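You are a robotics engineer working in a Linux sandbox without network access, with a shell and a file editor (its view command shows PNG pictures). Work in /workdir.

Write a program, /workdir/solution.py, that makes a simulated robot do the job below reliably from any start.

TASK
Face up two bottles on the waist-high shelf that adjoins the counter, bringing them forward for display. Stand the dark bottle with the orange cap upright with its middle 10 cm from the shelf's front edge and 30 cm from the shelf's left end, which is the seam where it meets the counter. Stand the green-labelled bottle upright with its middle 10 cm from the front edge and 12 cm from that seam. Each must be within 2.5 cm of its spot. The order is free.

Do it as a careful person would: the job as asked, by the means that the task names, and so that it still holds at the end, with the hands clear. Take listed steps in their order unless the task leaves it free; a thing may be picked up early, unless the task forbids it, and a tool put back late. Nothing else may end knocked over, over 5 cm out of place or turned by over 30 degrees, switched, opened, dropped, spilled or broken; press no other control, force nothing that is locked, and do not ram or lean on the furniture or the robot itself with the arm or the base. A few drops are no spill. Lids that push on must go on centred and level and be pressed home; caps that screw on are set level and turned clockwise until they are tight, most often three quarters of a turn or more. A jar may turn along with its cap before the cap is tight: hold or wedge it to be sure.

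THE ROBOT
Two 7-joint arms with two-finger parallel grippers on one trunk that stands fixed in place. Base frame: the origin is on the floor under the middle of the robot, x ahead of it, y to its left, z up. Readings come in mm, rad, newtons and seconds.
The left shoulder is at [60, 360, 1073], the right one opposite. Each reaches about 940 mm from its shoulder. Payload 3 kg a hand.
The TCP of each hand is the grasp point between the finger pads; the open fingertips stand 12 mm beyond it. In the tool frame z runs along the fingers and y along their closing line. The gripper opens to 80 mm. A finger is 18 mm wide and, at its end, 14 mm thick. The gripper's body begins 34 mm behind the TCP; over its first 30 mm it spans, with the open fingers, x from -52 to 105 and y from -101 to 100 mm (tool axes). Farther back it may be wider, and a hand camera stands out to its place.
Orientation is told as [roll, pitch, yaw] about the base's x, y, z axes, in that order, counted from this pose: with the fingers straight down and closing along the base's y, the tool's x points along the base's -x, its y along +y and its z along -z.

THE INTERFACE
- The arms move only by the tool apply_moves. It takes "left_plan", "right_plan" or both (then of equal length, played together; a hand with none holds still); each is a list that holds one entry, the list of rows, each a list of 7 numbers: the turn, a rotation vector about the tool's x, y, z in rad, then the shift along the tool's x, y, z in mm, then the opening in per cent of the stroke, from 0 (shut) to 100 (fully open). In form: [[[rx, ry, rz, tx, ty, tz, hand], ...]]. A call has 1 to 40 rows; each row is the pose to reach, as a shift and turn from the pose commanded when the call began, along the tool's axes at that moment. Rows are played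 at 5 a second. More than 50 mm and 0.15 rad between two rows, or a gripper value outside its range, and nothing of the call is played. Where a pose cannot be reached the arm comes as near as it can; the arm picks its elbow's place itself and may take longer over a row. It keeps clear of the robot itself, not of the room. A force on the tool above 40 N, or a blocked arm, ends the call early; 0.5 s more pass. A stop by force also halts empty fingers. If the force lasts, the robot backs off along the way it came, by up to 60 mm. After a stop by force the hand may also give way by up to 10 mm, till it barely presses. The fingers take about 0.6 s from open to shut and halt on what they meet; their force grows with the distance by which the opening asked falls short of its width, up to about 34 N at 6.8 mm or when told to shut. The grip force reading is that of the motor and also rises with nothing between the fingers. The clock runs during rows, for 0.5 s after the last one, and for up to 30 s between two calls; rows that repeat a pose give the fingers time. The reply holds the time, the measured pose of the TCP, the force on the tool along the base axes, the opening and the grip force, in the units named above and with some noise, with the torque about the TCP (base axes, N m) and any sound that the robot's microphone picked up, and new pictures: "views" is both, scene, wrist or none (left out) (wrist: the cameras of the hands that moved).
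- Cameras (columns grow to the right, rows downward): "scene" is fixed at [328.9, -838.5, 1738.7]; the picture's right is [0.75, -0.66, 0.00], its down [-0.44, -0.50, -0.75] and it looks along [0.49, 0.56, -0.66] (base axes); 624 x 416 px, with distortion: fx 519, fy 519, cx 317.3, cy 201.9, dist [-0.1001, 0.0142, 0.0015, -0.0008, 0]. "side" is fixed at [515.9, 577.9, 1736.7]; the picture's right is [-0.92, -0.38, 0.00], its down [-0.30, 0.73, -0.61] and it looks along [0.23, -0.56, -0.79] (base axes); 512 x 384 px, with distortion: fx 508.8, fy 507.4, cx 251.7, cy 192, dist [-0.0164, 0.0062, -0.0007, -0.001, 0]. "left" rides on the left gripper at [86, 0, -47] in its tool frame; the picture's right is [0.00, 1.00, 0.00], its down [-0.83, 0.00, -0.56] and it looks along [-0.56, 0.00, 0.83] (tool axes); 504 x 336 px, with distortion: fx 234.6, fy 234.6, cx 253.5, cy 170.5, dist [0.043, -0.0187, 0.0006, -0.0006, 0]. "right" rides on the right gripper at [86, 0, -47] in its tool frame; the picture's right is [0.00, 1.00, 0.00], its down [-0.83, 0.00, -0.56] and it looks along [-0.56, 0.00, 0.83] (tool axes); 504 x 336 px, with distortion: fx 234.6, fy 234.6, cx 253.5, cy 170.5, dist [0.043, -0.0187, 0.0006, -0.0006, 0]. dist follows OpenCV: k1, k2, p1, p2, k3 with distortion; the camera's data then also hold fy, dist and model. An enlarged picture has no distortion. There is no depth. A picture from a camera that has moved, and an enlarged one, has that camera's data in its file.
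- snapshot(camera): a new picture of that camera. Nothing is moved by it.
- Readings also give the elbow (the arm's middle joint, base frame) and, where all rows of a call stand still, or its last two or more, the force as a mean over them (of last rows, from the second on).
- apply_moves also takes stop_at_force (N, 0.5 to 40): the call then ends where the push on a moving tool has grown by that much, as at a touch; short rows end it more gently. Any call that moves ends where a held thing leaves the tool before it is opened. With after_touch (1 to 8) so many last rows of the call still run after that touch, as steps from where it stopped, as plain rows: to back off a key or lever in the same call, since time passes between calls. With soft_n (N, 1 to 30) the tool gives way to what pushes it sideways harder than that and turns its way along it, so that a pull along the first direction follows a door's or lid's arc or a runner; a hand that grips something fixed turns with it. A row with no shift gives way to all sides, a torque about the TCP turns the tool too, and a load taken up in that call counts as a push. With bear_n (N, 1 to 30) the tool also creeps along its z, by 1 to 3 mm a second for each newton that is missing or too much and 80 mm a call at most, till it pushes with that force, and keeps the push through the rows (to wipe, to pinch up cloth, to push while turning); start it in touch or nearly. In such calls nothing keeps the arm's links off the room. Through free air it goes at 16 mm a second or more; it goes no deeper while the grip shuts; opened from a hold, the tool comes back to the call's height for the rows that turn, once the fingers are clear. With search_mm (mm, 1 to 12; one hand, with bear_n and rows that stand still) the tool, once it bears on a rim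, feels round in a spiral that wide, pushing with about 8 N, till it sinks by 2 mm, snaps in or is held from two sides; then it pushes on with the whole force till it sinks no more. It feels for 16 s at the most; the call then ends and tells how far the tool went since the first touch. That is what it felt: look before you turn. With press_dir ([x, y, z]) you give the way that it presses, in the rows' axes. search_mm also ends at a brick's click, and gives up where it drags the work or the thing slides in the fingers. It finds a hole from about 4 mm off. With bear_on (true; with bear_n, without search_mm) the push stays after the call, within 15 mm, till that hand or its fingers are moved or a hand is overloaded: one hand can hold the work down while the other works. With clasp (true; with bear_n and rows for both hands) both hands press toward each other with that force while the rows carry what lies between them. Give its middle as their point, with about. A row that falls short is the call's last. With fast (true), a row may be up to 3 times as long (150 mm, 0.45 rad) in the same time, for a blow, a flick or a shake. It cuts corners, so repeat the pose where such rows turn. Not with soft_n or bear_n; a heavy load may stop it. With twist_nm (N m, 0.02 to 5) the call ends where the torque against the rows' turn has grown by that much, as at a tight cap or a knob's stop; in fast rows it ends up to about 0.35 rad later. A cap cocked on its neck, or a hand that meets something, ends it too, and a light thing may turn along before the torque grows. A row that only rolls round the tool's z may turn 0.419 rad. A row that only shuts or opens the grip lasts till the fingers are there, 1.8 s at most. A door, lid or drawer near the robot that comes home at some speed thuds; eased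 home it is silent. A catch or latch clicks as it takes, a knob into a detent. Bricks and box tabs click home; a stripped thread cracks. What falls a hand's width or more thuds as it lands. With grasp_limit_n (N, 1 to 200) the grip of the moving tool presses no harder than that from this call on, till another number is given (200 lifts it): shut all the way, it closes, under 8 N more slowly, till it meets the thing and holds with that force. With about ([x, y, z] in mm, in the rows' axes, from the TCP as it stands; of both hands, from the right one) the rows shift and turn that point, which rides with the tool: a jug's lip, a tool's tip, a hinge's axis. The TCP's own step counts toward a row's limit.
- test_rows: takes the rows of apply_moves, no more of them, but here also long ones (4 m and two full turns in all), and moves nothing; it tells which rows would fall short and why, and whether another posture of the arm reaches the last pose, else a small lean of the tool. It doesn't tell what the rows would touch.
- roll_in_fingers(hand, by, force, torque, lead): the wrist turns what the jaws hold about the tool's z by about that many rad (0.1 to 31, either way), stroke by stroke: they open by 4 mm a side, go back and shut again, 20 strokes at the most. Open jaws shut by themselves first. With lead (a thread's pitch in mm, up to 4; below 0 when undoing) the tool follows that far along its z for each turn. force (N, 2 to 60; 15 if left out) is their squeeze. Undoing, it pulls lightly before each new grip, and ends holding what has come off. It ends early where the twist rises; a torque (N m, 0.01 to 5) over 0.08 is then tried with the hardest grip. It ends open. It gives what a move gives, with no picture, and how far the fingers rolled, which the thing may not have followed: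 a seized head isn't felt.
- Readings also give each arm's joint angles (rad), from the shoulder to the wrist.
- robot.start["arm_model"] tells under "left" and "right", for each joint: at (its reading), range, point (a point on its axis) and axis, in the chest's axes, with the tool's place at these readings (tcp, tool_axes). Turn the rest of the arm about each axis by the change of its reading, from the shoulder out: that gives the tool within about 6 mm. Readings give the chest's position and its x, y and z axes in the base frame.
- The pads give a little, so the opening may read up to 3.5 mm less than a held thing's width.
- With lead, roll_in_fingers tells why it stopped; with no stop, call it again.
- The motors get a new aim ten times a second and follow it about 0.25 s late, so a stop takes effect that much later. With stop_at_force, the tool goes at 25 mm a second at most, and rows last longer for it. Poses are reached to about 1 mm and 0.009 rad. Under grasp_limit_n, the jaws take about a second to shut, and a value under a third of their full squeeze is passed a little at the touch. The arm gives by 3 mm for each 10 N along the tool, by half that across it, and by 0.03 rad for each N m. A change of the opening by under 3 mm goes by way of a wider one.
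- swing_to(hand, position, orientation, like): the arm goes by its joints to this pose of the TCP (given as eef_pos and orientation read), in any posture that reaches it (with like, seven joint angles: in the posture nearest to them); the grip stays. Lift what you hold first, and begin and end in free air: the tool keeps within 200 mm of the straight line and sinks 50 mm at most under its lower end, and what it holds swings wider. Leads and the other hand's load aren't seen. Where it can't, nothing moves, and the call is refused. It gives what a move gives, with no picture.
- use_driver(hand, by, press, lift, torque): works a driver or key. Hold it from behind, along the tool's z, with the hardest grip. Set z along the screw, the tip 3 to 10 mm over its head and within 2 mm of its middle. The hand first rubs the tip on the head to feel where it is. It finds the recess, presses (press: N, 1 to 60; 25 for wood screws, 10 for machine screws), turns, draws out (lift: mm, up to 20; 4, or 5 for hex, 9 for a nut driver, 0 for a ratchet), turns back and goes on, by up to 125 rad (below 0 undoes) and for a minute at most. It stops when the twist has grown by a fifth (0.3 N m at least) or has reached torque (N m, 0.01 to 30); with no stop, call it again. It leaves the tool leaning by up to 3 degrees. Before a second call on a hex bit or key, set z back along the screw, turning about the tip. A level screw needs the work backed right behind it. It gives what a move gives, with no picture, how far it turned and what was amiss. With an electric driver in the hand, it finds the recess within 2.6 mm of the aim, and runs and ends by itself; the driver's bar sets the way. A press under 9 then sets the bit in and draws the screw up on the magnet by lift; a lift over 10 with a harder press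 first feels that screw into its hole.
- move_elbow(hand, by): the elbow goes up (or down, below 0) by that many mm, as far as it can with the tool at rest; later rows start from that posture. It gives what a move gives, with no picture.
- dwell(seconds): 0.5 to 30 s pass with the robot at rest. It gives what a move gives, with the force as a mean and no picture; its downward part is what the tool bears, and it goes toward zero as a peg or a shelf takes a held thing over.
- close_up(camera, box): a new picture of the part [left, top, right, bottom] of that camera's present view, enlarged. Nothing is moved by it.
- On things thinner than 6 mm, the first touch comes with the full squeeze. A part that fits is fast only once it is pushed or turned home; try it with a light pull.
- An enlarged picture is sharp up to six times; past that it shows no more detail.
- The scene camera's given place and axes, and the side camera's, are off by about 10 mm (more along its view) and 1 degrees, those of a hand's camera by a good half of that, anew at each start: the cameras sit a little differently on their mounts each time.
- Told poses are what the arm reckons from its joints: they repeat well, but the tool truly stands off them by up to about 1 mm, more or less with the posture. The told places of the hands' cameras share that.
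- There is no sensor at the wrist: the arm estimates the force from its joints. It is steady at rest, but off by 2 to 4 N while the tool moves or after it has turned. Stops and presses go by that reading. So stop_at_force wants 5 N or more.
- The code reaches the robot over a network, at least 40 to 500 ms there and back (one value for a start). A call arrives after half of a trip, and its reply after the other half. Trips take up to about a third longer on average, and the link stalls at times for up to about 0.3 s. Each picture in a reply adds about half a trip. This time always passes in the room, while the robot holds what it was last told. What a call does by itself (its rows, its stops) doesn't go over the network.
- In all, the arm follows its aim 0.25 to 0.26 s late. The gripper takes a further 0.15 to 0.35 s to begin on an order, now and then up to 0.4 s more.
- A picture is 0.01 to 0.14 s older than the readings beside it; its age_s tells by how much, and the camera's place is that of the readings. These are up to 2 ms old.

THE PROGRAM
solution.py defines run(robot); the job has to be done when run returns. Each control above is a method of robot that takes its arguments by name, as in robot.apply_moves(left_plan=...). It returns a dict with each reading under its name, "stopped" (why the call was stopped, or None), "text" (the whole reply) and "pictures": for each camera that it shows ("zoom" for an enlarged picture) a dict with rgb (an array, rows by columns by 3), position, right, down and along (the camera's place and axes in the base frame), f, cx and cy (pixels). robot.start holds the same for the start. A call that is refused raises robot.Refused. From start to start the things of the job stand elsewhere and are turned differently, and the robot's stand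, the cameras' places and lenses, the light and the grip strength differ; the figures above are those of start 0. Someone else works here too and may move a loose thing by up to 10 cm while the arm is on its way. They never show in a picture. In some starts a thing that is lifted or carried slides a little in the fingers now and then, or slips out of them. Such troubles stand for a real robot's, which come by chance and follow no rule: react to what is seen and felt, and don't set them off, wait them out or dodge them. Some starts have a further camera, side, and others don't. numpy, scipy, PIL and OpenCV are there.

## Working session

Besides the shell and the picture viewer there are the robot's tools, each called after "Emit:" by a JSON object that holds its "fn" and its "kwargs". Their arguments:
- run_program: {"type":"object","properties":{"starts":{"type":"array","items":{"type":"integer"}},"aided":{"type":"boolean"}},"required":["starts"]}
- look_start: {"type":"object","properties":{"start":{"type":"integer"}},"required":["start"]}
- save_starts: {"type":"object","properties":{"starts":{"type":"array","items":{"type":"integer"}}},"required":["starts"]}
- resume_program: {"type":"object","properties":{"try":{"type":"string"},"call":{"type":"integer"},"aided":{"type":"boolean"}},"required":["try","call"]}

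Start 0 reads:
time_s: 0.0
left_eef_pos: [516.2, 332.2, 1154.0]
left_orientation: [0.0, 0.0, 0.0]
left_wrist_force: [0.0, 0.0, 0.0]
left_moment: [0.0, 0.0, 0.0]
left_grip_width: 79.9
left_grasp_force: 0.1
left_joint angles: [0.023, -0.323, 0.035, 2.201, 0.012, 1.264, 0.051]
left_elbow: [38.1, 358.0, 1398.9]
right_eef_pos: [471.7, -113.6, 1156.7]
right_orientation: [0.0, 0.002, -0.002]
right_wrist_force: [0.0, 0.0, 0.0]
right_moment: [0.0, 0.0, 0.0]
right_grip_width: 79.9
right_grasp_force: 0.1
right_joint angles: [0.386, -0.255, 0.14, 2.126, 0.037, 1.269, 0.51]
right_elbow: [55.0, -349.9, 1398.9]
chest position: [0.1, 0.3, 1073.1]
chest axes: [[1.0, -0.0002, 0.0], [0.0002, 1.0, 0.0], [0.0, 0.0, 1.0]]
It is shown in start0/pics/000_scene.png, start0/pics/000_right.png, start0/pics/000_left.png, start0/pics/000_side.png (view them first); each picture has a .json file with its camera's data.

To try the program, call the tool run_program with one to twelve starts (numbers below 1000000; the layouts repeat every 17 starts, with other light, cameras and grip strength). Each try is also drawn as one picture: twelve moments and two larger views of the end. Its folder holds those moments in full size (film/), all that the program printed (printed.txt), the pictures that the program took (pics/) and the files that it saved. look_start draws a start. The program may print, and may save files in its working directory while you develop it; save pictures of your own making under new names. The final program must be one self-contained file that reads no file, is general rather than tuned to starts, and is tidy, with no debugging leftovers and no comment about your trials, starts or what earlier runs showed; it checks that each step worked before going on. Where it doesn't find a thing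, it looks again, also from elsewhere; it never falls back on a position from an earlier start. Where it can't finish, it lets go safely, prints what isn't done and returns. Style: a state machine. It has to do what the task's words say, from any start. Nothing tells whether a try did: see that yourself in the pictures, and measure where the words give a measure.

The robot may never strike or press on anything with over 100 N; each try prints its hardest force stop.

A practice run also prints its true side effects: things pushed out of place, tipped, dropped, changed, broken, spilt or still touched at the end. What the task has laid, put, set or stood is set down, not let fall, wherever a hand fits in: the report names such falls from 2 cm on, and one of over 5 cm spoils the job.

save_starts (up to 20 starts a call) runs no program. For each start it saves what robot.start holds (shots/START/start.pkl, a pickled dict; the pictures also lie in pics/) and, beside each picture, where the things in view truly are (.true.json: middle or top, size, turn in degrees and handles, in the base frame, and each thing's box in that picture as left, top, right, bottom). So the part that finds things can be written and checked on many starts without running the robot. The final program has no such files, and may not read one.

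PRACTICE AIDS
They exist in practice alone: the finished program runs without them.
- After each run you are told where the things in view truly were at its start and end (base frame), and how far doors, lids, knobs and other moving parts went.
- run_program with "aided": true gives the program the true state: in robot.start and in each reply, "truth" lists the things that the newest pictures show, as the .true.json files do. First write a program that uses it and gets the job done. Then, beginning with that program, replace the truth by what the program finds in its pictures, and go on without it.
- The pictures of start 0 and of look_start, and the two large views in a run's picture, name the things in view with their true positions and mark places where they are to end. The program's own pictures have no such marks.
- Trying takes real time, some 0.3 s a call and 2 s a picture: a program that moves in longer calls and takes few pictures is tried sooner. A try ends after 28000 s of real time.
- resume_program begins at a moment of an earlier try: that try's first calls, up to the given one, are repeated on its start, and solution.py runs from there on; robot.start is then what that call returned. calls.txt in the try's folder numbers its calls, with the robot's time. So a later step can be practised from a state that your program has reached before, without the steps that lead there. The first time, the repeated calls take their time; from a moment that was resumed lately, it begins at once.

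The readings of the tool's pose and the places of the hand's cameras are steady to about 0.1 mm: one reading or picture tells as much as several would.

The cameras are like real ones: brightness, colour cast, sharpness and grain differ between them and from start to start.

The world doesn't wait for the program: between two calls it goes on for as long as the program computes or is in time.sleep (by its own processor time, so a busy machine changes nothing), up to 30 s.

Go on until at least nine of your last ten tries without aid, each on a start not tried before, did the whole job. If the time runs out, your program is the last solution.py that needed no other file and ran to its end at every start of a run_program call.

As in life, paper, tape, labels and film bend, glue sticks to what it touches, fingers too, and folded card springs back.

```bash
cd /workdir; ls -laR . | head -50; for f in start0/pics/*.json; do echo $f; cat $f; echo; done; nproc; python3 -c "import cv2, scipy, numpy, sys; print(cv2.__version__, scipy.__version__, numpy.__version__, sys.version)"; pip list 2>/dev/null
```

```text
.:
total 16
drwxr-xr-x  4 agent agent 4096 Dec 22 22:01 .
drwxr-xr-x 22 root  root  4096 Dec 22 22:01 ..
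drwxr-xr-x  2 agent agent 4096 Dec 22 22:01 pics
drwxr-xr-x  3 agent agent 4096 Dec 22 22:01 start0

./pics:
total 8
drwxr-xr-x 2 agent agent 4096 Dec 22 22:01 .
drwxr-xr-x 4 agent agent 4096 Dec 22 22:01 ..

./start0:
total 12
drwxr-xr-x 3 agent agent 4096 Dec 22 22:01 .
drwxr-xr-x 4 agent agent 4096 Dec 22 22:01 ..
drwxr-xr-x 2 agent agent 4096 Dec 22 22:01 pics

./start0/pics:
total 1120
drwxr-xr-x 2 agent agent   4096 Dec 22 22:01 .
drwxr-xr-x 3 agent agent   4096 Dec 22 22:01 ..
-rw-r--r-- 1 agent agent    271 Jan  1  1970 000_left.json
-rw-r--r-- 1 agent agent 258296 Jan  1  1970 000_left.png
-rw-r--r-- 1 agent agent    273 Jan  1  1970 000_right.json
-rw-r--r-- 1 agent agent 195043 Jan  1  1970 000_right.png
-rw-r--r-- 1 agent agent    276 Jan  1  1970 000_scene.json
-rw-r--r-- 1 agent agent 351110 Jan  1  1970 000_scene.png
-rw-r--r-- 1 agent agent    272 Jan  1  1970 000_side.json
-rw-r--r-- 1 agent agent 309881 Jan  1  1970 000_side.png
start0/pics/000_left.json
{"position": [431.2, 332.6, 1201.0], "right": [0.0005, 1.0, -0.0002], "down": [0.8272, -0.0004, 0.562], "along": [0.562, -0.0004, -0.8272], "f": 234.6, "cx": 253.5, "cy": 170.5, "fy": 234.6, "dist": [0.043, -0.0187, 0.0006, -0.0006, 0], "model": "radial", "age_s": 0.092}
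start0/pics/000_right.json
{"position": [385.8, -113.6, 1204.5], "right": [0.001, 1.0, -0.0002], "down": [0.8275, -0.0008, 0.5614], "along": [0.5614, -0.0007, -0.8275], "f": 234.6, "cx": 253.5, "cy": 170.5, "fy": 234.6, "dist": [0.043, -0.0187, 0.0006, -0.0006, 0], "model": "radial", "age_s": 0.074}
start0/pics/000_scene.json
{"position": [328.9, -838.5, 1738.7], "right": [0.7504, -0.6609, 0.0], "down": [-0.4392, -0.4987, -0.7472], "along": [0.4939, 0.5607, -0.6646], "f": 519.0, "cx": 317.3, "cy": 201.9, "fy": 519.0, "dist": [-0.1001, 0.0142, 0.0015, -0.0008, 0], "model": "radial", "age_s": 0.064}
start0/pics/000_side.json
{"position": [515.9, 577.9, 1736.7], "right": [-0.923, -0.3848, 0.0], "down": [-0.3049, 0.7314, -0.61], "along": [0.2348, -0.563, -0.7924], "f": 508.8, "cx": 251.7, "cy": 192.0, "fy": 507.4, "dist": [-0.0164, 0.0062, -0.0007, -0.001, 0], "model": "radial", "age_s": 0.065}
2
4.12.0 1.16.1 2.3.5 3.13.15 (main, Aug  5 2026, 12:25:43) [GCC 15.3.0]
```

View /workdir/start0/pics/000_scene.png

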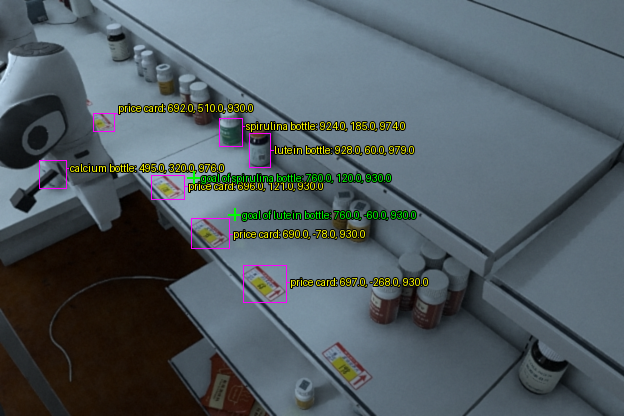

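View /workdir/start0/pics/000_right.png

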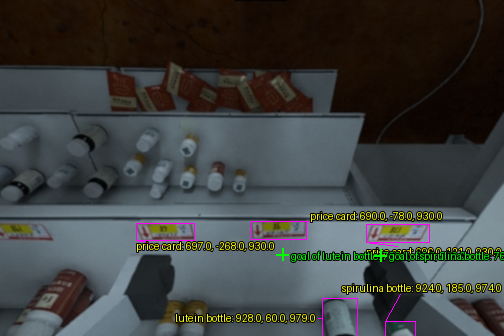

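View /workdir/start0/pics/000_left.png

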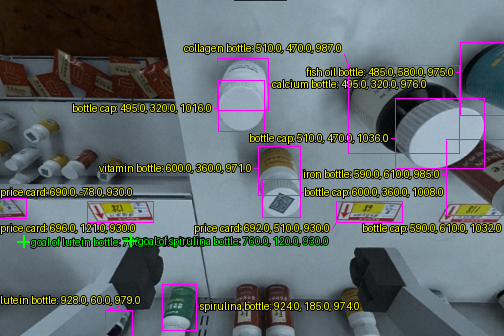

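View /workdir/start0/pics/000_side.png

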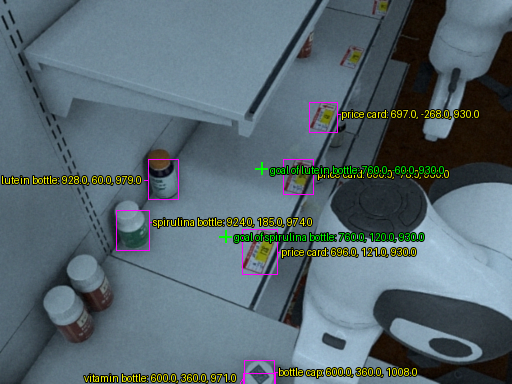

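Emit:
{"fn": "save_starts", "kwargs": {"starts": [0,1,2,3,4,5,6,7,8,9,10,11,12,13,14,15,16,17,18,19]}}

```text
shots/0: start.pkl, pics/000_scene.true.json, pics/000_right.true.json, pics/000_left.true.json, pics/000_side.true.json
shots/1: start.pkl, pics/000_scene.true.json, pics/000_right.true.json, pics/000_left.true.json, pics/000_side.true.json
shots/2: start.pkl, pics/000_scene.true.json, pics/000_right.true.json, pics/000_left.true.json, pics/000_side.true.json
shots/3: start.pkl, pics/000_scene.true.json, pics/000_right.true.json, pics/000_left.true.json, pics/000_side.true.json
shots/4: start.pkl, pics/000_scene.true.json, pics/000_right.true.json, pics/000_left.true.json, pics/000_side.true.json
shots/5: start.pkl, pics/000_scene.true.json, pics/000_right.true.json, pics/000_left.true.json, pics/000_side.true.json
shots/6: start.pkl, pics/000_scene.true.json, pics/000_right.true.json, pics/000_left.true.json, pics/000_side.true.json
shots/7: start.pkl, pics/000_scene.true.json, pics/000_right.true.json, pics/000_left.true.json, pics/000_side.true.json
shots/8: start.pkl, pics/000_scene.true.json, pics/000_right.true.json, pics/000_left.true.json, pics/000_side.true.json
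shots/9: start.pkl, pics/000_scene.true.json, pics/000_right.true.json, pics/000_left.true.json, pics/000_side.true.json
shots/10: start.pkl, pics/000_scene.true.json, pics/000_right.true.json, pics/000_left.true.json, pics/000_side.true.json
shots/11: start.pkl, pics/000_scene.true.json, pics/000_right.true.json, pics/000_left.true.json, pics/000_side.true.json
shots/12: start.pkl, pics/000_scene.true.json, pics/000_right.true.json, pics/000_left.true.json, pics/000_side.true.json
shots/13: start.pkl, pics/000_scene.true.json, pics/000_right.true.json, pics/000_left.true.json, pics/000_side.true.json
shots/14: start.pkl, pics/000_scene.true.json, pics/000_right.true.json, pics/000_left.true.json, pics/000_side.true.json
shots/15: start.pkl, pics/000_scene.true.json, pics/000_right.true.json, pics/000_left.true.json, pics/000_side.true.json
shots/16: start.pkl, pics/000_scene.true.json, pics/000_right.true.json, pics/000_left.true.json, pics/000_side.true.json
shots/17: start.pkl, pics/000_scene.true.json, pics/000_right.true.json, pics/000_left.true.json, pics/000_side.true.json
shots/18: start.pkl, pics/000_scene.true.json, pics/000_right.true.json, pics/000_left.true.json, pics/000_side.true.json
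shots/19: start.pkl, pics/000_scene.true.json, pics/000_right.true.json, pics/000_left.true.json, pics/000_side.true.json
```

```bash
cd /workdir; ls -R shots/0; cat shots/0/pics/000_scene.true.json; echo; cat shots/0/pics/000_left.true.json; python3 -c "
import pickle
s=pickle.load(open('shots/0/start.pkl','rb'))
for k,v in s.items():
    if k=='pictures':
        for c,p in v.items(): print(c,{a:(b if a!='rgb' else (b.shape,b.dtype)) for a,b in p.items()})
    else: print(k,repr(v))
"
```

```text
shots/0:
pics
start.pkl

shots/0/pics:
000_left.json
000_left.png
000_left.true.json
000_right.json
000_right.png
000_right.true.json
000_scene.json
000_scene.png
000_scene.true.json
000_side.json
000_side.png
000_side.true.json
{"time_s": 0.0, "things": [{"name": "lutein bottle", "centre": [928.0, 60.0, 979.0], "size": [51.0, 51.0, 97.0], "yaw": -178.0, "tilt": 0, "foot_top_z": [930.0, 1027.0], "box": [249, 133, 270, 167]}, {"name": "left bay main shelf", "top": [810.0, -232.0, 930.0], "size": [880.0, 250.0], "yaw": -90.0}, {"name": "spirulina bottle", "centre": [924.0, 185.0, 974.0], "size": [52.0, 52.0, 88.0], "yaw": -75.0, "tilt": 0, "foot_top_z": [930.0, 1018.0], "box": [219, 118, 242, 146]}, {"name": "bottle cap", "centre": [495.0, 320.0, 1016.0], "size": [36.0, 36.0, 17.0], "yaw": -90.0, "tilt": 0, "foot_top_z": [1008.0, 1025.0]}, {"name": "bottle cap", "centre": [600.0, 360.0, 1008.0], "size": [41.0, 41.0, 16.0], "yaw": -110.0, "tilt": 0, "foot_top_z": [1000.0, 1016.0]}, {"name": "bottle cap", "centre": [510.0, 470.0, 1036.0], "size": [49.0, 49.0, 21.0], "yaw": -80.0, "tilt": 0, "foot_top_z": [1026.0, 1047.0]}, {"name": "calcium bottle", "centre": [495.0, 320.0, 976.0], "size": [45.0, 45.0, 91.0], "yaw": -90.0, "tilt": 0, "foot_top_z": [930.0, 1021.0], "box": [39, 160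, 66, 188]}, {"name": "vitamin bottle", "centre": [600.0, 360.0, 971.0], "size": [47.0, 47.0, 82.0], "yaw": -110.0, "tilt": 0, "foot_top_z": [930.0, 1012.0]}, {"name": "collagen bottle", "centre": [510.0, 470.0, 987.0], "size": [62.0, 62.0, 113.0], "yaw": -80.0, "tilt": 0, "foot_top_z": [930.0, 1043.0]}, {"name": "bottle cap", "centre": [590.0, 610.0, 1032.0], "size": [46.0, 46.0, 21.0], "yaw": -50.0, "tilt": 0, "foot_top_z": [1022.0, 1043.0]}, {"name": "fish oil bottle", "centre": [485.0, 580.0, 975.0], "size": [55.0, 55.0, 90.0], "yaw": -70.0, "tilt": 0, "foot_top_z": [930.0, 1020.0]}, {"name": "price card", "centre": [690.0, -78.0, 930.0], "size": [91.0, 39.0, 0.0], "yaw": -86.0, "tilt": 0, "foot_top_z": [930.0, 930.0], "box": [191, 218, 229, 248]}, {"name": "price card", "centre": [692.0, 510.0, 930.0], "size": [91.0, 39.0, 0.0], "yaw": -92.0, "tilt": 0, "foot_top_z": [930.0, 930.0], "box": [93, 113, 114, 131]}, {"name": "iron bottle", "centre": [590.0, 610.0, 985.0], "size": [52.0, 52.0, 109.0], "yaw": -50.0, "tilt": 0, "foot_top_z": [930.0, 1039.0]}, {"name": "price card", "centre": [697.0, -268.0, 930.0], "size": [91.0, 39.0, 0.0], "yaw": -89.0, "tilt": 0, "foot_top_z": [930.0, 930.0], "box": [243, 265, 286, 302]}, {"name": "price card", "centre": [696.0, 121.0, 930.0], "size": [91.0, 39.0, 0.0], "yaw": -88.0, "tilt": 0, "foot_top_z": [930.0, 930.0], "box": [151, 175, 184, 199]}]}
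{"time_s": 0.0, "things": [{"name": "lutein bottle", "centre": [928.0, 60.0, 979.0], "size": [51.0, 51.0, 97.0], "yaw": -178.0, "tilt": 0, "foot_top_z": [930.0, 1027.0], "box": [105, 310, 132, 342]}, {"name": "left bay main shelf", "top": [810.0, -232.0, 930.0], "size": [880.0, 250.0], "yaw": -90.0}, {"name": "spirulina bottle", "centre": [924.0, 185.0, 974.0], "size": [52.0, 52.0, 88.0], "yaw": -75.0, "tilt": 0, "foot_top_z": [930.0, 1018.0], "box": [162, 284, 196, 330]}, {"name": "bottle cap", "centre": [495.0, 320.0, 1016.0], "size": [36.0, 36.0, 17.0], "yaw": -90.0, "tilt": 0, "foot_top_z": [1008.0, 1025.0], "box": [218, 80, 264, 131]}, {"name": "bottle cap", "centre": [600.0, 360.0, 1008.0], "size": [41.0, 41.0, 16.0], "yaw": -110.0, "tilt": 0, "foot_top_z": [1000.0, 1016.0], "box": [262, 179, 300, 217]}, {"name": "bottle cap", "centre": [510.0, 470.0, 1036.0], "size": [49.0, 49.0, 21.0], "yaw": -80.0, "tilt": 0, "foot_top_z": [1026.0, 1047.0], "box": [395, 98, 484, 168]}, {"name": "calcium bottle", "centre": [495.0, 320.0, 976.0], "size": [45.0, 45.0, 91.0], "yaw": -90.0, "tilt": 0, "foot_top_z": [930.0, 1021.0], "box": [217, 58, 268, 110]}, {"name": "vitamin bottle", "centre": [600.0, 360.0, 971.0], "size": [47.0, 47.0, 82.0], "yaw": -110.0, "tilt": 0, "foot_top_z": [930.0, 1012.0], "box": [258, 146, 300, 195]}, {"name": "collagen bottle", "centre": [510.0, 470.0, 987.0], "size": [62.0, 62.0, 113.0], "yaw": -80.0, "tilt": 0, "foot_top_z": [930.0, 1043.0], "box": [348, 65, 459, 153]}, {"name": "bottle cap", "centre": [590.0, 610.0, 1032.0], "size": [46.0, 46.0, 21.0], "yaw": -50.0, "tilt": 0, "foot_top_z": [1022.0, 1043.0], "box": [508, 200, 514, 220]}, {"name": "fish oil bottle", "centre": [485.0, 580.0, 975.0], "size": [55.0, 55.0, 90.0], "yaw": -70.0, "tilt": 0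, "foot_top_z": [930.0, 1020.0], "box": [460, 42, 514, 115]}, {"name": "price card", "centre": [690.0, -78.0, 930.0], "size": [91.0, 39.0, 0.0], "yaw": -86.0, "tilt": 0, "foot_top_z": [930.0, 930.0], "box": [-8, 198, 26, 218]}, {"name": "price card", "centre": [692.0, 510.0, 930.0], "size": [91.0, 39.0, 0.0], "yaw": -92.0, "tilt": 0, "foot_top_z": [930.0, 930.0], "box": [336, 201, 402, 222]}, {"name": "iron bottle", "centre": [590.0, 610.0, 985.0], "size": [52.0, 52.0, 109.0], "yaw": -50.0, "tilt": 0, "foot_top_z": [930.0, 1039.0], "box": [446, 139, 514, 215]}, {"name": "price card", "centre": [697.0, -268.0, 930.0], "size": [91.0, 39.0, 0.0], "yaw": -89.0, "tilt": 0, "foot_top_z": [930.0, 930.0]}, {"name": "price card", "centre": [696.0, 121.0, 930.0], "size": [91.0, 39.0, 0.0], "yaw": -88.0, "tilt": 0, "foot_top_z": [930.0, 930.0], "box": [87, 201, 153, 222]}]}stopped None
text 'time_s: 0.0\nleft_eef_pos: [516.2, 332.2, 1154.0]\nleft_orientation: [0.0, 0.0, 0.0]\nleft_wrist_force: [0.0, 0.0, 0.0]\nleft_moment: [0.0, 0.0, 0.0]\nleft_grip_width: 79.9\nleft_grasp_force: 0.1\nleft_joint angles: [0.023, -0.323, 0.035, 2.201, 0.012, 1.264, 0.051]\nleft_elbow: [38.1, 358.0, 1398.9]\nright_eef_pos: [471.7, -113.6, 1156.7]\nright_orientation: [0.0, 0.002, -0.002]\nright_wrist_force: [0.0, 0.0, 0.0]\nright_moment: [0.0, 0.0, 0.0]\nright_grip_width: 79.9\nright_grasp_force: 0.1\nright_joint angles: [0.386, -0.255, 0.14, 2.126, 0.037, 1.269, 0.51]\nright_elbow: [55.0, -349.9, 1398.9]\nchest position: [0.1, 0.3, 1073.1]\nchest axes: [[1.0, -0.0002, 0.0], [0.0002, 1.0, 0.0], [0.0, 0.0, 1.0]]'
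time_s 0.0
left_eef_pos [516.2, 332.2, 1154.0]
left_orientation [0.0, 0.0, 0.0]
left_wrist_force [0.0, 0.0, 0.0]
left_moment [0.0, 0.0, 0.0]
left_grip_width 79.9
left_grasp_force 0.1
left_joint angles [0.023, -0.323, 0.035, 2.201, 0.012, 1.264, 0.051]
left_elbow [38.1, 358.0, 1398.9]
right_eef_pos [471.7, -113.6, 1156.7]
right_orientation [0.0, 0.002, -0.002]
right_wrist_force [0.0, 0.0, 0.0]
right_moment [0.0, 0.0, 0.0]
right_grip_width 79.9
right_grasp_force 0.1
right_joint angles [0.386, -0.255, 0.14, 2.126, 0.037, 1.269, 0.51]
right_elbow [55.0, -349.9, 1398.9]
chest position [0.1, 0.3, 1073.1]
chest axes [[1.0, -0.0002, 0.0], [0.0002, 1.0, 0.0], [0.0, 0.0, 1.0]]
scene {'position': array([ 328.9, -838.5, 1738.7]), 'right': array([ 0.7504, -0.6609,  0.    ]), 'down': array([-0.4392, -0.4987, -0.7472]), 'along': array([ 0.4939,  0.5607, -0.6646]), 'f': 519.0, 'cx': 317.3, 'cy': 201.9, 'fy': 519.0, 'dist': array([-0.1001,  0.0142,  0.0015, -0.0008,  0.    ]), 'model': 'radial', 'age_s': 0.064, 'rgb': ((416, 624, 3), dtype('uint8'))}
right {'position': array([ 385.8, -113.6, 1204.5]), 'right': array([ 1.e-03,  1.e+00, -2.e-04]), 'down': array([ 8.275e-01, -8.000e-04,  5.614e-01]), 'along': array([ 5.614e-01, -7.000e-04, -8.275e-01]), 'f': 234.6, 'cx': 253.5, 'cy': 170.5, 'fy': 234.6, 'dist': array([ 0.043 , -0.0187,  0.0006, -0.0006,  0.    ]), 'model': 'radial', 'age_s': 0.074, 'rgb': ((336, 504, 3), dtype('uint8'))}
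left {'position': array([ 431.2,  332.6, 1201. ]), 'right': array([ 5.e-04,  1.e+00, -2.e-04]), 'down': array([ 8.272e-01, -4.000e-04,  5.620e-01]), 'along': array([ 5.620e-01, -4.000e-04, -8.272e-01]), 'f': 234.6, 'cx': 253.5, 'cy': 170.5, 'fy': 234.6, 'dist': array([ 0.043 , -0.0187,  0.0006, -0.0006,  0.    ]), 'model': 'radial', 'age_s': 0.092, 'rgb': ((336, 504, 3), dtype('uint8'))}
side {'position': array([ 515.9,  577.9, 1736.7]), 'right': array([-0.923 , -0.3848,  0.    ]), 'down': array([-0.3049,  0.7314, -0.61  ]), 'along': array([ 0.2348, -0.563 , -0.7924]), 'f': 508.8, 'cx': 251.7, 'cy': 192.0, 'fy': 507.4, 'dist': array([-0.0164,  0.0062, -0.0007, -0.001 ,  0.    ]), 'model': 'radial', 'age_s': 0.065, 'rgb': ((384, 512, 3), dtype('uint8'))}
arm_model {'left': {'at': [0.02182, -0.32219, 0.03456, 2.20103, 0.01152, 1.26309, 0.05079], 'range': [[-2.86234, 2.86234], [-1.72788, 1.72788], [-2.86234, 2.86234], [0.10472, 3.03687], [-2.86234, 2.86234], [-0.57596, 3.12414], [-3.64774, 2.07694]], 'point': [[60.0, 360.0, 0.0], [60.0, 360.0, 0.0], [-40.0, 362.2, 299.7], [38.1, 357.6, 325.8], [428.5, 336.7, 288.0], [428.5, 336.7, 288.0], [516.3, 332.2, 181.0]], 'axis': [[0.0, 0.0, -1.0], [0.0219, 0.9998, 0.0], [0.3166, -0.0069, -0.9485], [0.0546, 0.9985, 0.0109], [-0.9517, 0.0487, 0.3033], [0.0511, 0.9987, -0.0001], [0.0005, 0.0001, 1.0]], 'slides': [False, False, False, False, False, False, False], 'tcp': [516.2, 332.2, 81.0], 'tool_axes': [[-1.0, 0.0003, 0.0005], [0.0003, 1.0, -0.0001], [-0.0005, -0.0001, -1.0]]}, 'right': {'at': [0.38519, -0.25569, 0.13928, 2.12668, 0.03735, 1.26938, 0.50964], 'range': [[-2.86234, 2.86234], [-1.72788, 1.72788], [-2.86234, 2.86234], [0.10472, 3.03687], [-2.86234, 2.86234], [-0.57596, 3.12414], [-3.64774, 2.07694]], 'point': [[60.0, -360.0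, 0.0], [60.0, -360.0, 0.0], [-14.0, -390.0, 305.7], [54.9, -349.7, 326.4], [395.0, -156.5, 290.7], [395.0, -156.5, 290.7], [471.7, -113.6, 183.7]], 'axis': [[0.0, 0.0, 1.0], [-0.3757, 0.9267, 0.0], [-0.2343, -0.095, 0.9675], [-0.4965, 0.8673, -0.0351], [0.8336, 0.4652, -0.2978], [-0.4871, 0.8733, 0.0006], [-0.0011, 0.0, -1.0]], 'slides': [False, False, False, False, False, False, False], 'tcp': [471.6, -113.6, 83.7], 'tool_axes': [[-1.0, 0.0008, 0.0011], [0.0008, 1.0, 0.0], [-0.0011, 0.0, -1.0]]}}
```

```bash
cd /workdir; python3 -m pip list 2>/dev/null | head -50; ls $(python3 -c "import numpy,os;print(os.path.dirname(os.path.dirname(numpy.__file__)))"); free -g; which gcc g++
```

```text
OpenGL
PIL
__pycache__
absl
absl_py-2.2.2.dist-info
etils
etils-1.12.0.dist-info
fsspec
fsspec-2024.12.0.dist-info
glfw
glfw-2.10.0.dist-info
importlib_resources
importlib_resources-6.4.4.dist-info
mujoco
mujoco-3.10.0.dist-info
mujoco.libs
numpy
numpy-2.3.5.dist-info
numpy.libs
pillow-12.3.0.dist-info
pillow.libs
pyopengl-3.1.10.dist-info
scipy
scipy-1.16.1.dist-info
scipy.libs
typing_extensions-4.15.0.dist-info
typing_extensions.py
zipp
zipp-3.21.0.dist-info
               total        used        free      shared  buff/cache   available
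Mem:               3           0           3           0           0           3
Swap:              0           0           0which: no gcc in (/usr/local/sbin:/usr/local/bin:/usr/sbin:/usr/bin:/sbin:/bin)
which: no g++ in (/usr/local/sbin:/usr/local/bin:/usr/sbin:/usr/bin:/sbin:/bin)
```

```bash
cd /workdir; cat > /tmp/summ.py <<'E'
import pickle,json,glob,numpy as np,sys
for i in map(int,sys.argv[1:]):
    s=pickle.load(open(f'shots/{i}/start.pkl','rb'))
    t=json.load(open(f'shots/{i}/pics/000_scene.true.json'))['things']
    print('==',i,list(s['pictures']),'L',s['left_eef_pos'],'R',s['right_eef_pos'],s['right_orientation'],'chest',s['chest position'],s['chest axes'][0])
    print('   scene',s['pictures']['scene']['position'],s['pictures']['scene']['along'],s['pictures']['scene']['f'],s['pictures']['scene']['rgb'].shape, 'hand f',s['pictures']['right']['f'],s['pictures']['right']['rgb'].shape, s['pictures']['right']['position']-s['right_eef_pos'],s['pictures']['right']['along'],s['pictures']['right'].get('dist'),s['pictures']['right'].get('model'))
    for x in t:
        if x['name'] in('lutein bottle','spirulina bottle','left bay main shelf','calcium bottle') or 'shelf' in x['name'] or 'counter' in x['name']:
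            print('   ',x['name'],x.get('centre',x.get('top')),x['size'],x['yaw'])
    print('   ',sorted(set(x['name'] for x in t)))
E
python3 /tmp/summ.py $(seq 0 19)
python3 - <<'E'
import cv2,numpy as np
for cam in ['scene','right','left','side']:
  for part,rng in enumerate([range(0,9),range(9,18)]):
    ims=[]
    for i in rng:
        im=cv2.imread(f'/workdir/shots/{i}/pics/000_{cam}.png')
        im=cv2.resize(im,(624,416))
        cv2.putText(im,str(i),(5,25),0,0.9,(0,255,255),2)
        ims.append(im)
    cv2.imwrite(f'/workdir/pics/m_{cam}{part}.png',np.vstack([np.hstack(ims[k:k+3]) for k in (0,3,6)]))
E
```

```text
== 0 ['scene', 'right', 'left', 'side'] L [516.2, 332.2, 1154.0] R [471.7, -113.6, 1156.7] [0.0, 0.002, -0.002] chest [0.1, 0.3, 1073.1] [1.0, -0.0002, 0.0]
   scene [ 328.9 -838.5 1738.7] [ 0.4939  0.5607 -0.6646] 519.0 (416, 624, 3) hand f 234.6 (336, 504, 3) [-85.9   0.   47.8] [ 5.614e-01 -7.000e-04 -8.275e-01] [ 0.043  -0.0187  0.0006 -0.0006  0.    ] radial
    lutein bottle [928.0, 60.0, 979.0] [51.0, 51.0, 97.0] -178.0
    left bay main shelf [810.0, -232.0, 930.0] [880.0, 250.0] -90.0
    spirulina bottle [924.0, 185.0, 974.0] [52.0, 52.0, 88.0] -75.0
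    calcium bottle [495.0, 320.0, 976.0] [45.0, 45.0, 91.0] -90.0
    ['bottle cap', 'calcium bottle', 'collagen bottle', 'fish oil bottle', 'iron bottle', 'left bay main shelf', 'lutein bottle', 'price card', 'spirulina bottle', 'vitamin bottle']
== 1 ['scene', 'right', 'left', 'side'] L [564.0, 201.0, 1207.8] R [460.8, -256.8, 1232.1] [0.0, 0.0, 0.0] chest [-0.1, -0.2, 1073.0] [1.0, 0.0, 0.0]
   scene [  85.8 -893.1 1575.1] [ 0.6769  0.5659 -0.4707] 488.3 (416, 624, 3) hand f 234.6 (336, 504, 3) [-85.7   0.   47.8] [ 0.5627 -0.0016 -0.8267] [ 0.043  -0.0187  0.0006 -0.0006  0.    ] radial
    lutein bottle [911.0, -108.0, 979.0] [51.0, 51.0, 97.0] 169.0
    left bay main shelf [810.0, -332.0, 930.0] [880.0, 250.0] -90.0
    spirulina bottle [924.0, 85.0, 974.0] [52.0, 52.0, 88.0] -75.0
    calcium bottle [495.0, 220.0, 976.0] [45.0, 45.0, 91.0] -90.0
    ['bottle cap', 'calcium bottle', 'collagen bottle', 'fish oil bottle', 'iron bottle', 'left bay main shelf', 'lutein bottle', 'price card', 'spirulina bottle', 'vitamin bottle']
== 2 ['scene', 'right', 'left', 'side'] L [644.1, 238.6, 1202.7] R [494.6, -213.1, 1158.3] [0.0, 0.0, 0.0] chest [0.0, -0.0, 1073.0] [1.0, -0.0002, 0.0]
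   scene [ 178.6 -754.4 1780.1] [ 0.5882  0.4431 -0.6765] 501.8 (416, 624, 3) hand f 234.6 (336, 504, 3) [-85.9  -0.2  47.6] [ 0.5616  0.     -0.8274] [ 0.043  -0.0187  0.0006 -0.0006  0.    ] radial
    lutein bottle [913.0, -99.0, 979.0] [51.0, 51.0, 97.0] 116.0
    left bay main shelf [810.0, -332.0, 930.0] [880.0, 250.0] -90.0
    spirulina bottle [924.0, 85.0, 974.0] [52.0, 52.0, 88.0] -75.0
    calcium bottle [495.0, 220.0, 976.0] [45.0, 45.0, 91.0] -90.0
    ['bottle cap', 'calcium bottle', 'collagen bottle', 'left bay main shelf', 'lutein bottle', 'price card', 'spirulina bottle', 'vitamin bottle']
== 3 ['scene', 'right', 'left', 'side'] L [499.3, 274.8, 1169.4] R [504.9, -145.6, 1153.4] [0.0, 0.0, 0.0] chest [-0.3, 0.0, 1073.0] [1.0, -0.0002, 0.0]
   scene [ 382.8 -913.1 1587.4] [ 0.4721  0.6861 -0.5536] 519.0 (416, 624, 3) hand f 234.6 (336, 504, 3) [-86.    0.4  47.6] [ 0.5651 -0.0011 -0.825 ] [ 0.043  -0.0187  0.0006 -0.0006  0.    ] radial
    lutein bottle [923.0, 70.0, 979.0] [51.0, 51.0, 97.0] 1.0
    left bay main shelf [810.0, -182.0, 930.0] [880.0, 250.0] -90.0
    spirulina bottle [924.0, 235.0, 974.0] [52.0, 52.0, 88.0] -75.0
    calcium bottle [495.0, 370.0, 976.0] [45.0, 45.0, 91.0] -90.0
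    ['bottle cap', 'calcium bottle', 'collagen bottle', 'fish oil bottle', 'left bay main shelf', 'lutein bottle', 'price card', 'spirulina bottle', 'vitamin bottle']
== 4 ['scene', 'right', 'left', 'side'] L [570.3, 287.8, 1205.3] R [461.9, -147.3, 1209.8] [0.0, 0.0, 0.0] chest [-0.1, 0.1, 1073.0] [1.0, 0.0, 0.0]
   scene [   51.7 -1056.   1808.7] [ 0.5702  0.6153 -0.5444] 519.0 (416, 624, 3) hand f 234.6 (336, 504, 3) [-85.2   0.   47.6] [ 0.5624  0.0013 -0.8269] [ 0.043  -0.0187  0.0006 -0.0006  0.    ] radial
    lutein bottle [922.0, 86.0, 979.0] [51.0, 51.0, 97.0] -90.0
    left bay main shelf [810.0, -182.0, 930.0] [880.0, 250.0] -90.0
    spirulina bottle [924.0, 235.0, 974.0] [52.0, 52.0, 88.0] -75.0
    calcium bottle [495.0, 370.0, 976.0] [45.0, 45.0, 91.0] -90.0
    ['bottle cap', 'calcium bottle', 'collagen bottle', 'left bay main shelf', 'lutein bottle', 'price card', 'spirulina bottle', 'vitamin bottle']
== 5 ['scene', 'right', 'left', 'side'] L [630.0, 254.7, 1228.5] R [488.4, -209.0, 1202.8] [0.0, 0.0, 0.0] chest [-0.1, 0.0, 1073.0] [1.0, -0.0002, 0.0]
   scene [ 211.6 -781.3 1742.3] [ 0.615   0.4516 -0.6464] 519.0 (416, 624, 3) hand f 234.6 (336, 504, 3) [-85.8  -0.2  47.6] [ 5.638e-01  7.000e-04 -8.259e-01] [ 0.043  -0.0187  0.0006 -0.0006  0.    ] radial
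    lutein bottle [923.0, 19.0, 979.0] [51.0, 51.0, 97.0] 84.0
    left bay main shelf [810.0, -282.0, 930.0] [880.0, 250.0] -90.0
    spirulina bottle [924.0, 135.0, 974.0] [52.0, 52.0, 88.0] -75.0
    calcium bottle [495.0, 270.0, 976.0] [45.0, 45.0, 91.0] -90.0
    ['bottle cap', 'calcium bottle', 'collagen bottle', 'left bay main shelf', 'lutein bottle', 'price card', 'spirulina bottle', 'vitamin bottle']
== 6 ['scene', 'right', 'left', 'side'] L [519.4, 192.1, 1221.5] R [515.6, -221.7, 1179.7] [0.0, 0.0, 0.0] chest [-0.1, 0.1, 1072.9] [1.0, -0.0002, 0.0]
   scene [  303.2 -1478.3  1334.9] [ 0.3826  0.8958 -0.226 ] 519.0 (416, 624, 3) hand f 234.6 (336, 504, 3) [-85.7   0.   47.7] [ 5.620e-01  4.000e-04 -8.271e-01] [ 0.043  -0.0187  0.0006 -0.0006  0.    ] radial
    lutein bottle [924.0, -26.0, 979.0] [51.0, 51.0, 97.0] 6.0
    left bay main shelf [810.0, -282.0, 930.0] [880.0, 250.0] -90.0
    spirulina bottle [924.0, 135.0, 974.0] [52.0, 52.0, 88.0] -75.0
    calcium bottle [495.0, 270.0, 976.0] [45.0, 45.0, 91.0] -90.0
    ['bottle cap', 'calcium bottle', 'collagen bottle', 'fish oil bottle', 'left bay main shelf', 'lutein bottle', 'price card', 'spirulina bottle', 'vitamin bottle']
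== 7 ['scene', 'right', 'left', 'side'] L [530.4, 247.0, 1168.3] R [543.1, -200.7, 1146.2] [0.0, 0.0, 0.0] chest [0.0, -0.0, 1073.1] [1.0, 0.0, 0.0]
   scene [   49.  -1132.8  1729.1] [ 0.5484  0.6622 -0.5106] 519.0 (416, 624, 3) hand f 234.6 (336, 504, 3) [-85.5  -0.2  47.6] [ 5.638e-01  6.000e-04 -8.259e-01] [ 0.043  -0.0187  0.0006 -0.0006  0.    ] radial
    lutein bottle [909.0, 46.0, 979.0] [51.0, 51.0, 97.0] 108.0
    left bay main shelf [810.0, -232.0, 930.0] [880.0, 250.0] -90.0
    spirulina bottle [924.0, 185.0, 974.0] [52.0, 52.0, 88.0] -75.0
    calcium bottle [495.0, 320.0, 976.0] [45.0, 45.0, 91.0] -90.0
    ['bottle cap', 'calcium bottle', 'collagen bottle', 'fish oil bottle', 'left bay main shelf', 'lutein bottle', 'price card', 'spirulina bottle', 'vitamin bottle']
== 8 ['scene', 'right', 'left', 'side'] L [563.4, 277.8, 1168.1] R [550.4, -211.0, 1194.7] [0.0, 0.002, -0.002] chest [0.0, -0.1, 1073.1] [1.0, -0.0002, 0.0]
   scene [ 385.9 -983.2 1553.6] [ 0.4172  0.737  -0.5318] 507.1 (416, 624, 3) hand f 234.6 (336, 504, 3) [-85.6  -0.2  47.9] [ 5.610e-01 -8.000e-04 -8.279e-01] [ 0.043  -0.0187  0.0006 -0.0006  0.    ] radial
    lutein bottle [910.0, -51.0, 979.0] [51.0, 51.0, 97.0] -110.0
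    left bay main shelf [810.0, -232.0, 930.0] [880.0, 250.0] -90.0
    spirulina bottle [924.0, 185.0, 974.0] [52.0, 52.0, 88.0] -75.0
    calcium bottle [495.0, 320.0, 976.0] [45.0, 45.0, 91.0] -90.0
    ['bottle cap', 'calcium bottle', 'collagen bottle', 'fish oil bottle', 'left bay main shelf', 'lutein bottle', 'price card', 'spirulina bottle', 'vitamin bottle']
== 9 ['scene', 'right', 'left', 'side'] L [502.6, 208.4, 1177.7] R [556.3, -204.1, 1194.3] [0.0, 0.0, 0.0] chest [0.2, -0.1, 1073.1] [1.0, -0.0002, 0.0]
   scene [ 116.1  532.7 1951.6] [ 0.495  -0.4482 -0.7444] 519.0 (416, 624, 3) hand f 234.6 (336, 504, 3) [-85.7  -0.1  47.7] [ 0.5611  0.0021 -0.8277] [ 0.043  -0.0187  0.0006 -0.0006  0.    ] radial
    lutein bottle [912.0, 7.0, 979.0] [51.0, 51.0, 97.0] -129.0
    left bay main shelf [810.0, -282.0, 930.0] [880.0, 250.0] -90.0
    spirulina bottle [924.0, 135.0, 974.0] [52.0, 52.0, 88.0] -75.0
    calcium bottle [495.0, 270.0, 976.0] [45.0, 45.0, 91.0] -90.0
    ['bottle cap', 'calcium bottle', 'collagen bottle', 'fish oil bottle', 'iron bottle', 'left bay main shelf', 'lutein bottle', 'price card', 'spirulina bottle', 'vitamin bottle']
== 10 ['scene', 'right', 'left', 'side'] L [488.1, 184.2, 1214.7] R [543.9, -275.4, 1154.0] [0.0, 0.0, 0.0] chest [0.0, -0.2, 1073.0] [1.0, 0.0, 0.0]
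   scene [ 412.3  416.8 1690.8] [ 0.4546 -0.4315 -0.7792] 519.0 (416, 624, 3) hand f 234.6 (336, 504, 3) [-85.9   0.3  47.8] [ 5.619e-01  8.000e-04 -8.272e-01] [ 0.043  -0.0187  0.0006 -0.0006  0.    ] radial
    lutein bottle [922.0, -37.0, 979.0] [51.0, 51.0, 97.0] 85.0
    left bay main shelf [810.0, -282.0, 930.0] [880.0, 250.0] -90.0
    spirulina bottle [924.0, 135.0, 974.0] [52.0, 52.0, 88.0] -75.0
    calcium bottle [495.0, 270.0, 976.0] [45.0, 45.0, 91.0] -90.0
    ['bottle cap', 'calcium bottle', 'collagen bottle', 'iron bottle', 'left bay main shelf', 'lutein bottle', 'price card', 'spirulina bottle', 'vitamin bottle']
== 11 ['scene', 'right', 'left', 'side'] L [546.0, 244.1, 1233.6] R [559.7, -171.0, 1188.3] [-0.002, 0.0, 0.0] chest [0.0, -0.1, 1073.1] [1.0, -0.0002, 0.0]
   scene [  161.  -1232.1  1768.1] [ 0.4662  0.7038 -0.5359] 519.0 (416, 624, 3) hand f 234.6 (336, 504, 3) [-85.7  -0.1  48. ] [ 5.624e-01 -2.000e-04 -8.268e-01] [ 0.043  -0.0187  0.0006 -0.0006  0.    ] radial
    lutein bottle [925.0, -68.0, 979.0] [51.0, 51.0, 97.0] 126.0
    left bay main shelf [810.0, -282.0, 930.0] [880.0, 250.0] -90.0
    spirulina bottle [924.0, 135.0, 974.0] [52.0, 52.0, 88.0] -75.0
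    calcium bottle [495.0, 270.0, 976.0] [45.0, 45.0, 91.0] -90.0
    ['bottle cap', 'calcium bottle', 'collagen bottle', 'fish oil bottle', 'left bay main shelf', 'lutein bottle', 'price card', 'spirulina bottle', 'vitamin bottle']
== 12 ['scene', 'right', 'left', 'side'] L [454.5, 268.4, 1188.1] R [588.5, -212.4, 1160.6] [0.0, 0.0, 0.0] chest [0.0, -0.1, 1073.0] [1.0, -0.0002, 0.0]
   scene [ 311.  -850.7 1715.4] [ 0.4811  0.5738 -0.6628] 519.0 (416, 624, 3) hand f 234.6 (336, 504, 3) [-85.8  -0.3  47.7] [ 0.5615  0.001  -0.8274] [ 0.043  -0.0187  0.0006 -0.0006  0.    ] radial
    lutein bottle [913.0, 23.0, 979.0] [51.0, 51.0, 97.0] -85.0
    left bay main shelf [810.0, -232.0, 930.0] [880.0, 250.0] -90.0
    spirulina bottle [924.0, 185.0, 974.0] [52.0, 52.0, 88.0] -75.0
    calcium bottle [495.0, 320.0, 976.0] [45.0, 45.0, 91.0] -90.0
    ['bottle cap', 'calcium bottle', 'collagen bottle', 'fish oil bottle', 'left bay main shelf', 'lutein bottle', 'price card', 'spirulina bottle', 'vitamin bottle']
== 13 ['scene', 'right', 'left', 'side'] L [473.5, 295.8, 1149.5] R [565.6, -121.4, 1182.9] [-0.001, 0.0, 0.0] chest [-0.0, 0.2, 1072.9] [1.0, 0.0, 0.0]
   scene [ 385.9  512.8 1721.1] [ 0.4433 -0.4303 -0.7863] 519.0 (416, 624, 3) hand f 234.6 (336, 504, 3) [-85.7   0.   47.7] [ 5.625e-01  1.000e-04 -8.268e-01] [ 0.043  -0.0187  0.0006 -0.0006  0.    ] radial
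    lutein bottle [978.0, 163.0, 979.0] [51.0, 51.0, 97.0] 143.0
    left bay main shelf [860.0, -132.0, 930.0] [880.0, 250.0] -90.0
    spirulina bottle [974.0, 285.0, 974.0] [52.0, 52.0, 88.0] -75.0
    calcium bottle [545.0, 420.0, 976.0] [45.0, 45.0, 91.0] -90.0
    ['bottle cap', 'calcium bottle', 'collagen bottle', 'fish oil bottle', 'left bay main shelf', 'lutein bottle', 'price card', 'spirulina bottle', 'vitamin bottle']
== 14 ['scene', 'right', 'left', 'side'] L [525.0, 291.2, 1189.3] R [566.8, -149.3, 1158.1] [0.0, 0.0, -0.002] chest [-0.0, 0.1, 1073.1] [1.0, -0.0002, 0.0]
   scene [ 336.2 -747.5 1743. ] [ 0.5326  0.4636 -0.7081] 519.0 (416, 624, 3) hand f 234.6 (336, 504, 3) [-85.7   0.2  47.9] [ 0.5619 -0.0019 -0.8271] [ 0.043  -0.0187  0.0006 -0.0006  0.    ] radial
    lutein bottle [920.0, 63.0, 979.0] [51.0, 51.0, 97.0] -15.0
    left bay main shelf [810.0, -182.0, 930.0] [880.0, 250.0] -90.0
    spirulina bottle [924.0, 235.0, 974.0] [52.0, 52.0, 88.0] -75.0
    calcium bottle [495.0, 370.0, 976.0] [45.0, 45.0, 91.0] -90.0
    ['bottle cap', 'calcium bottle', 'collagen bottle', 'left bay main shelf', 'lutein bottle', 'price card', 'spirulina bottle', 'vitamin bottle']
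== 15 ['scene', 'right', 'left', 'side'] L [493.2, 222.4, 1197.7] R [459.9, -156.0, 1228.9] [0.002, 0.0, -0.002] chest [-0.0, -0.1, 1072.9] [1.0, 0.0, 0.0]
   scene [ 133.8  618.  1926.2] [ 0.4598 -0.5253 -0.716 ] 519.0 (416, 624, 3) hand f 234.6 (336, 504, 3) [-86.1   0.   47.7] [ 0.5615  0.0017 -0.8275] [ 0.043  -0.0187  0.0006 -0.0006  0.    ] radial
    lutein bottle [919.0, -58.0, 979.0] [51.0, 51.0, 97.0] -146.0
    left bay main shelf [810.0, -282.0, 930.0] [880.0, 250.0] -90.0
    spirulina bottle [924.0, 135.0, 974.0] [52.0, 52.0, 88.0] -75.0
    calcium bottle [495.0, 270.0, 976.0] [45.0, 45.0, 91.0] -90.0
    ['bottle cap', 'calcium bottle', 'collagen bottle', 'fish oil bottle', 'iron bottle', 'left bay main shelf', 'lutein bottle', 'price card', 'spirulina bottle', 'vitamin bottle']
== 16 ['scene', 'right', 'left', 'side'] L [598.7, 322.7, 1151.6] R [461.8, -151.2, 1197.6] [0.0, -0.002, 0.0] chest [-0.0, 0.0, 1073.0] [1.0, 0.0, 0.0]
   scene [  143.  -1140.9  1921.8] [ 0.4974  0.6026 -0.6241] 519.0 (416, 624, 3) hand f 234.6 (336, 504, 3) [-85.9   0.2  47.5] [ 5.644e-01 -4.000e-04 -8.255e-01] [ 0.043  -0.0187  0.0006 -0.0006  0.    ] radial
    lutein bottle [918.0, -1.0, 979.0] [51.0, 51.0, 97.0] 167.0
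    left bay main shelf [810.0, -282.0, 930.0] [880.0, 250.0] -90.0
    spirulina bottle [924.0, 135.0, 974.0] [52.0, 52.0, 88.0] -75.0
    calcium bottle [495.0, 270.0, 976.0] [45.0, 45.0, 91.0] -90.0
    ['bottle cap', 'calcium bottle', 'collagen bottle', 'fish oil bottle', 'iron bottle', 'left bay main shelf', 'lutein bottle', 'price card', 'spirulina bottle', 'vitamin bottle']
== 17 ['scene', 'right', 'left', 'side'] L [553.0, 296.7, 1182.1] R [471.5, -112.8, 1182.4] [0.0, 0.0, -0.005] chest [0.0, -0.0, 1073.0] [1.0, -0.0002, 0.0]
   scene [  137.8 -1121.3  1863.3] [ 0.4928  0.6392 -0.5904] 519.0 (416, 624, 3) hand f 234.6 (336, 504, 3) [-85.8   0.5  47.8] [ 0.5624 -0.0039 -0.8269] [ 0.043  -0.0187  0.0006 -0.0006  0.    ] radial
    lutein bottle [928.0, 60.0, 979.0] [51.0, 51.0, 97.0] -178.0
    left bay main shelf [810.0, -232.0, 930.0] [880.0, 250.0] -90.0
    spirulina bottle [924.0, 185.0, 974.0] [52.0, 52.0, 88.0] -75.0
    calcium bottle [495.0, 320.0, 976.0] [45.0, 45.0, 91.0] -90.0
    ['bottle cap', 'calcium bottle', 'collagen bottle', 'fish oil bottle', 'iron bottle', 'left bay main shelf', 'lutein bottle', 'price card', 'spirulina bottle', 'vitamin bottle']
== 18 ['scene', 'right', 'left', 'side'] L [484.9, 200.8, 1181.4] R [500.8, -239.9, 1140.0] [0.0, 0.0, 0.0] chest [0.1, -0.0, 1072.9] [1.0, -0.0002, 0.0]
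   scene [   21.7 -1141.3  1851.1] [ 0.6001  0.5608 -0.5704] 519.0 (416, 624, 3) hand f 234.6 (336, 504, 3) [-85.9  -0.2  47.7] [ 5.623e-01 -1.000e-04 -8.269e-01] [ 0.043  -0.0187  0.0006 -0.0006  0.    ] radial
    lutein bottle [911.0, -108.0, 979.0] [51.0, 51.0, 97.0] 169.0
    left bay main shelf [810.0, -332.0, 930.0] [880.0, 250.0] -90.0
    spirulina bottle [924.0, 85.0, 974.0] [52.0, 52.0, 88.0] -75.0
    calcium bottle [495.0, 220.0, 976.0] [45.0, 45.0, 91.0] -90.0
    ['bottle cap', 'calcium bottle', 'collagen bottle', 'fish oil bottle', 'iron bottle', 'left bay main shelf', 'lutein bottle', 'price card', 'spirulina bottle', 'vitamin bottle']
== 19 ['scene', 'right', 'left', 'side'] L [526.2, 244.2, 1180.3] R [567.6, -269.9, 1137.6] [0.0, 0.0, 0.0] chest [0.0, 0.0, 1073.0] [1.0, 0.0, 0.0]
   scene [  248.6 -1077.   1428.3] [ 0.5521  0.74   -0.3842] 503.4 (416, 624, 3) hand f 234.6 (336, 504, 3) [-85.8   0.1  47.6] [ 0.5627 -0.0011 -0.8267] [ 0.043  -0.0187  0.0006 -0.0006  0.    ] radial
    lutein bottle [913.0, -99.0, 979.0] [51.0, 51.0, 97.0] 116.0
    left bay main shelf [810.0, -332.0, 930.0] [880.0, 250.0] -90.0
    spirulina bottle [924.0, 85.0, 974.0] [52.0, 52.0, 88.0] -75.0
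    calcium bottle [495.0, 220.0, 976.0] [45.0, 45.0, 91.0] -90.0
    ['bottle cap', 'calcium bottle', 'collagen bottle', 'fish oil bottle', 'iron bottle', 'left bay main shelf', 'lutein bottle', 'price card', 'spirulina bottle', 'vitamin bottle']
```

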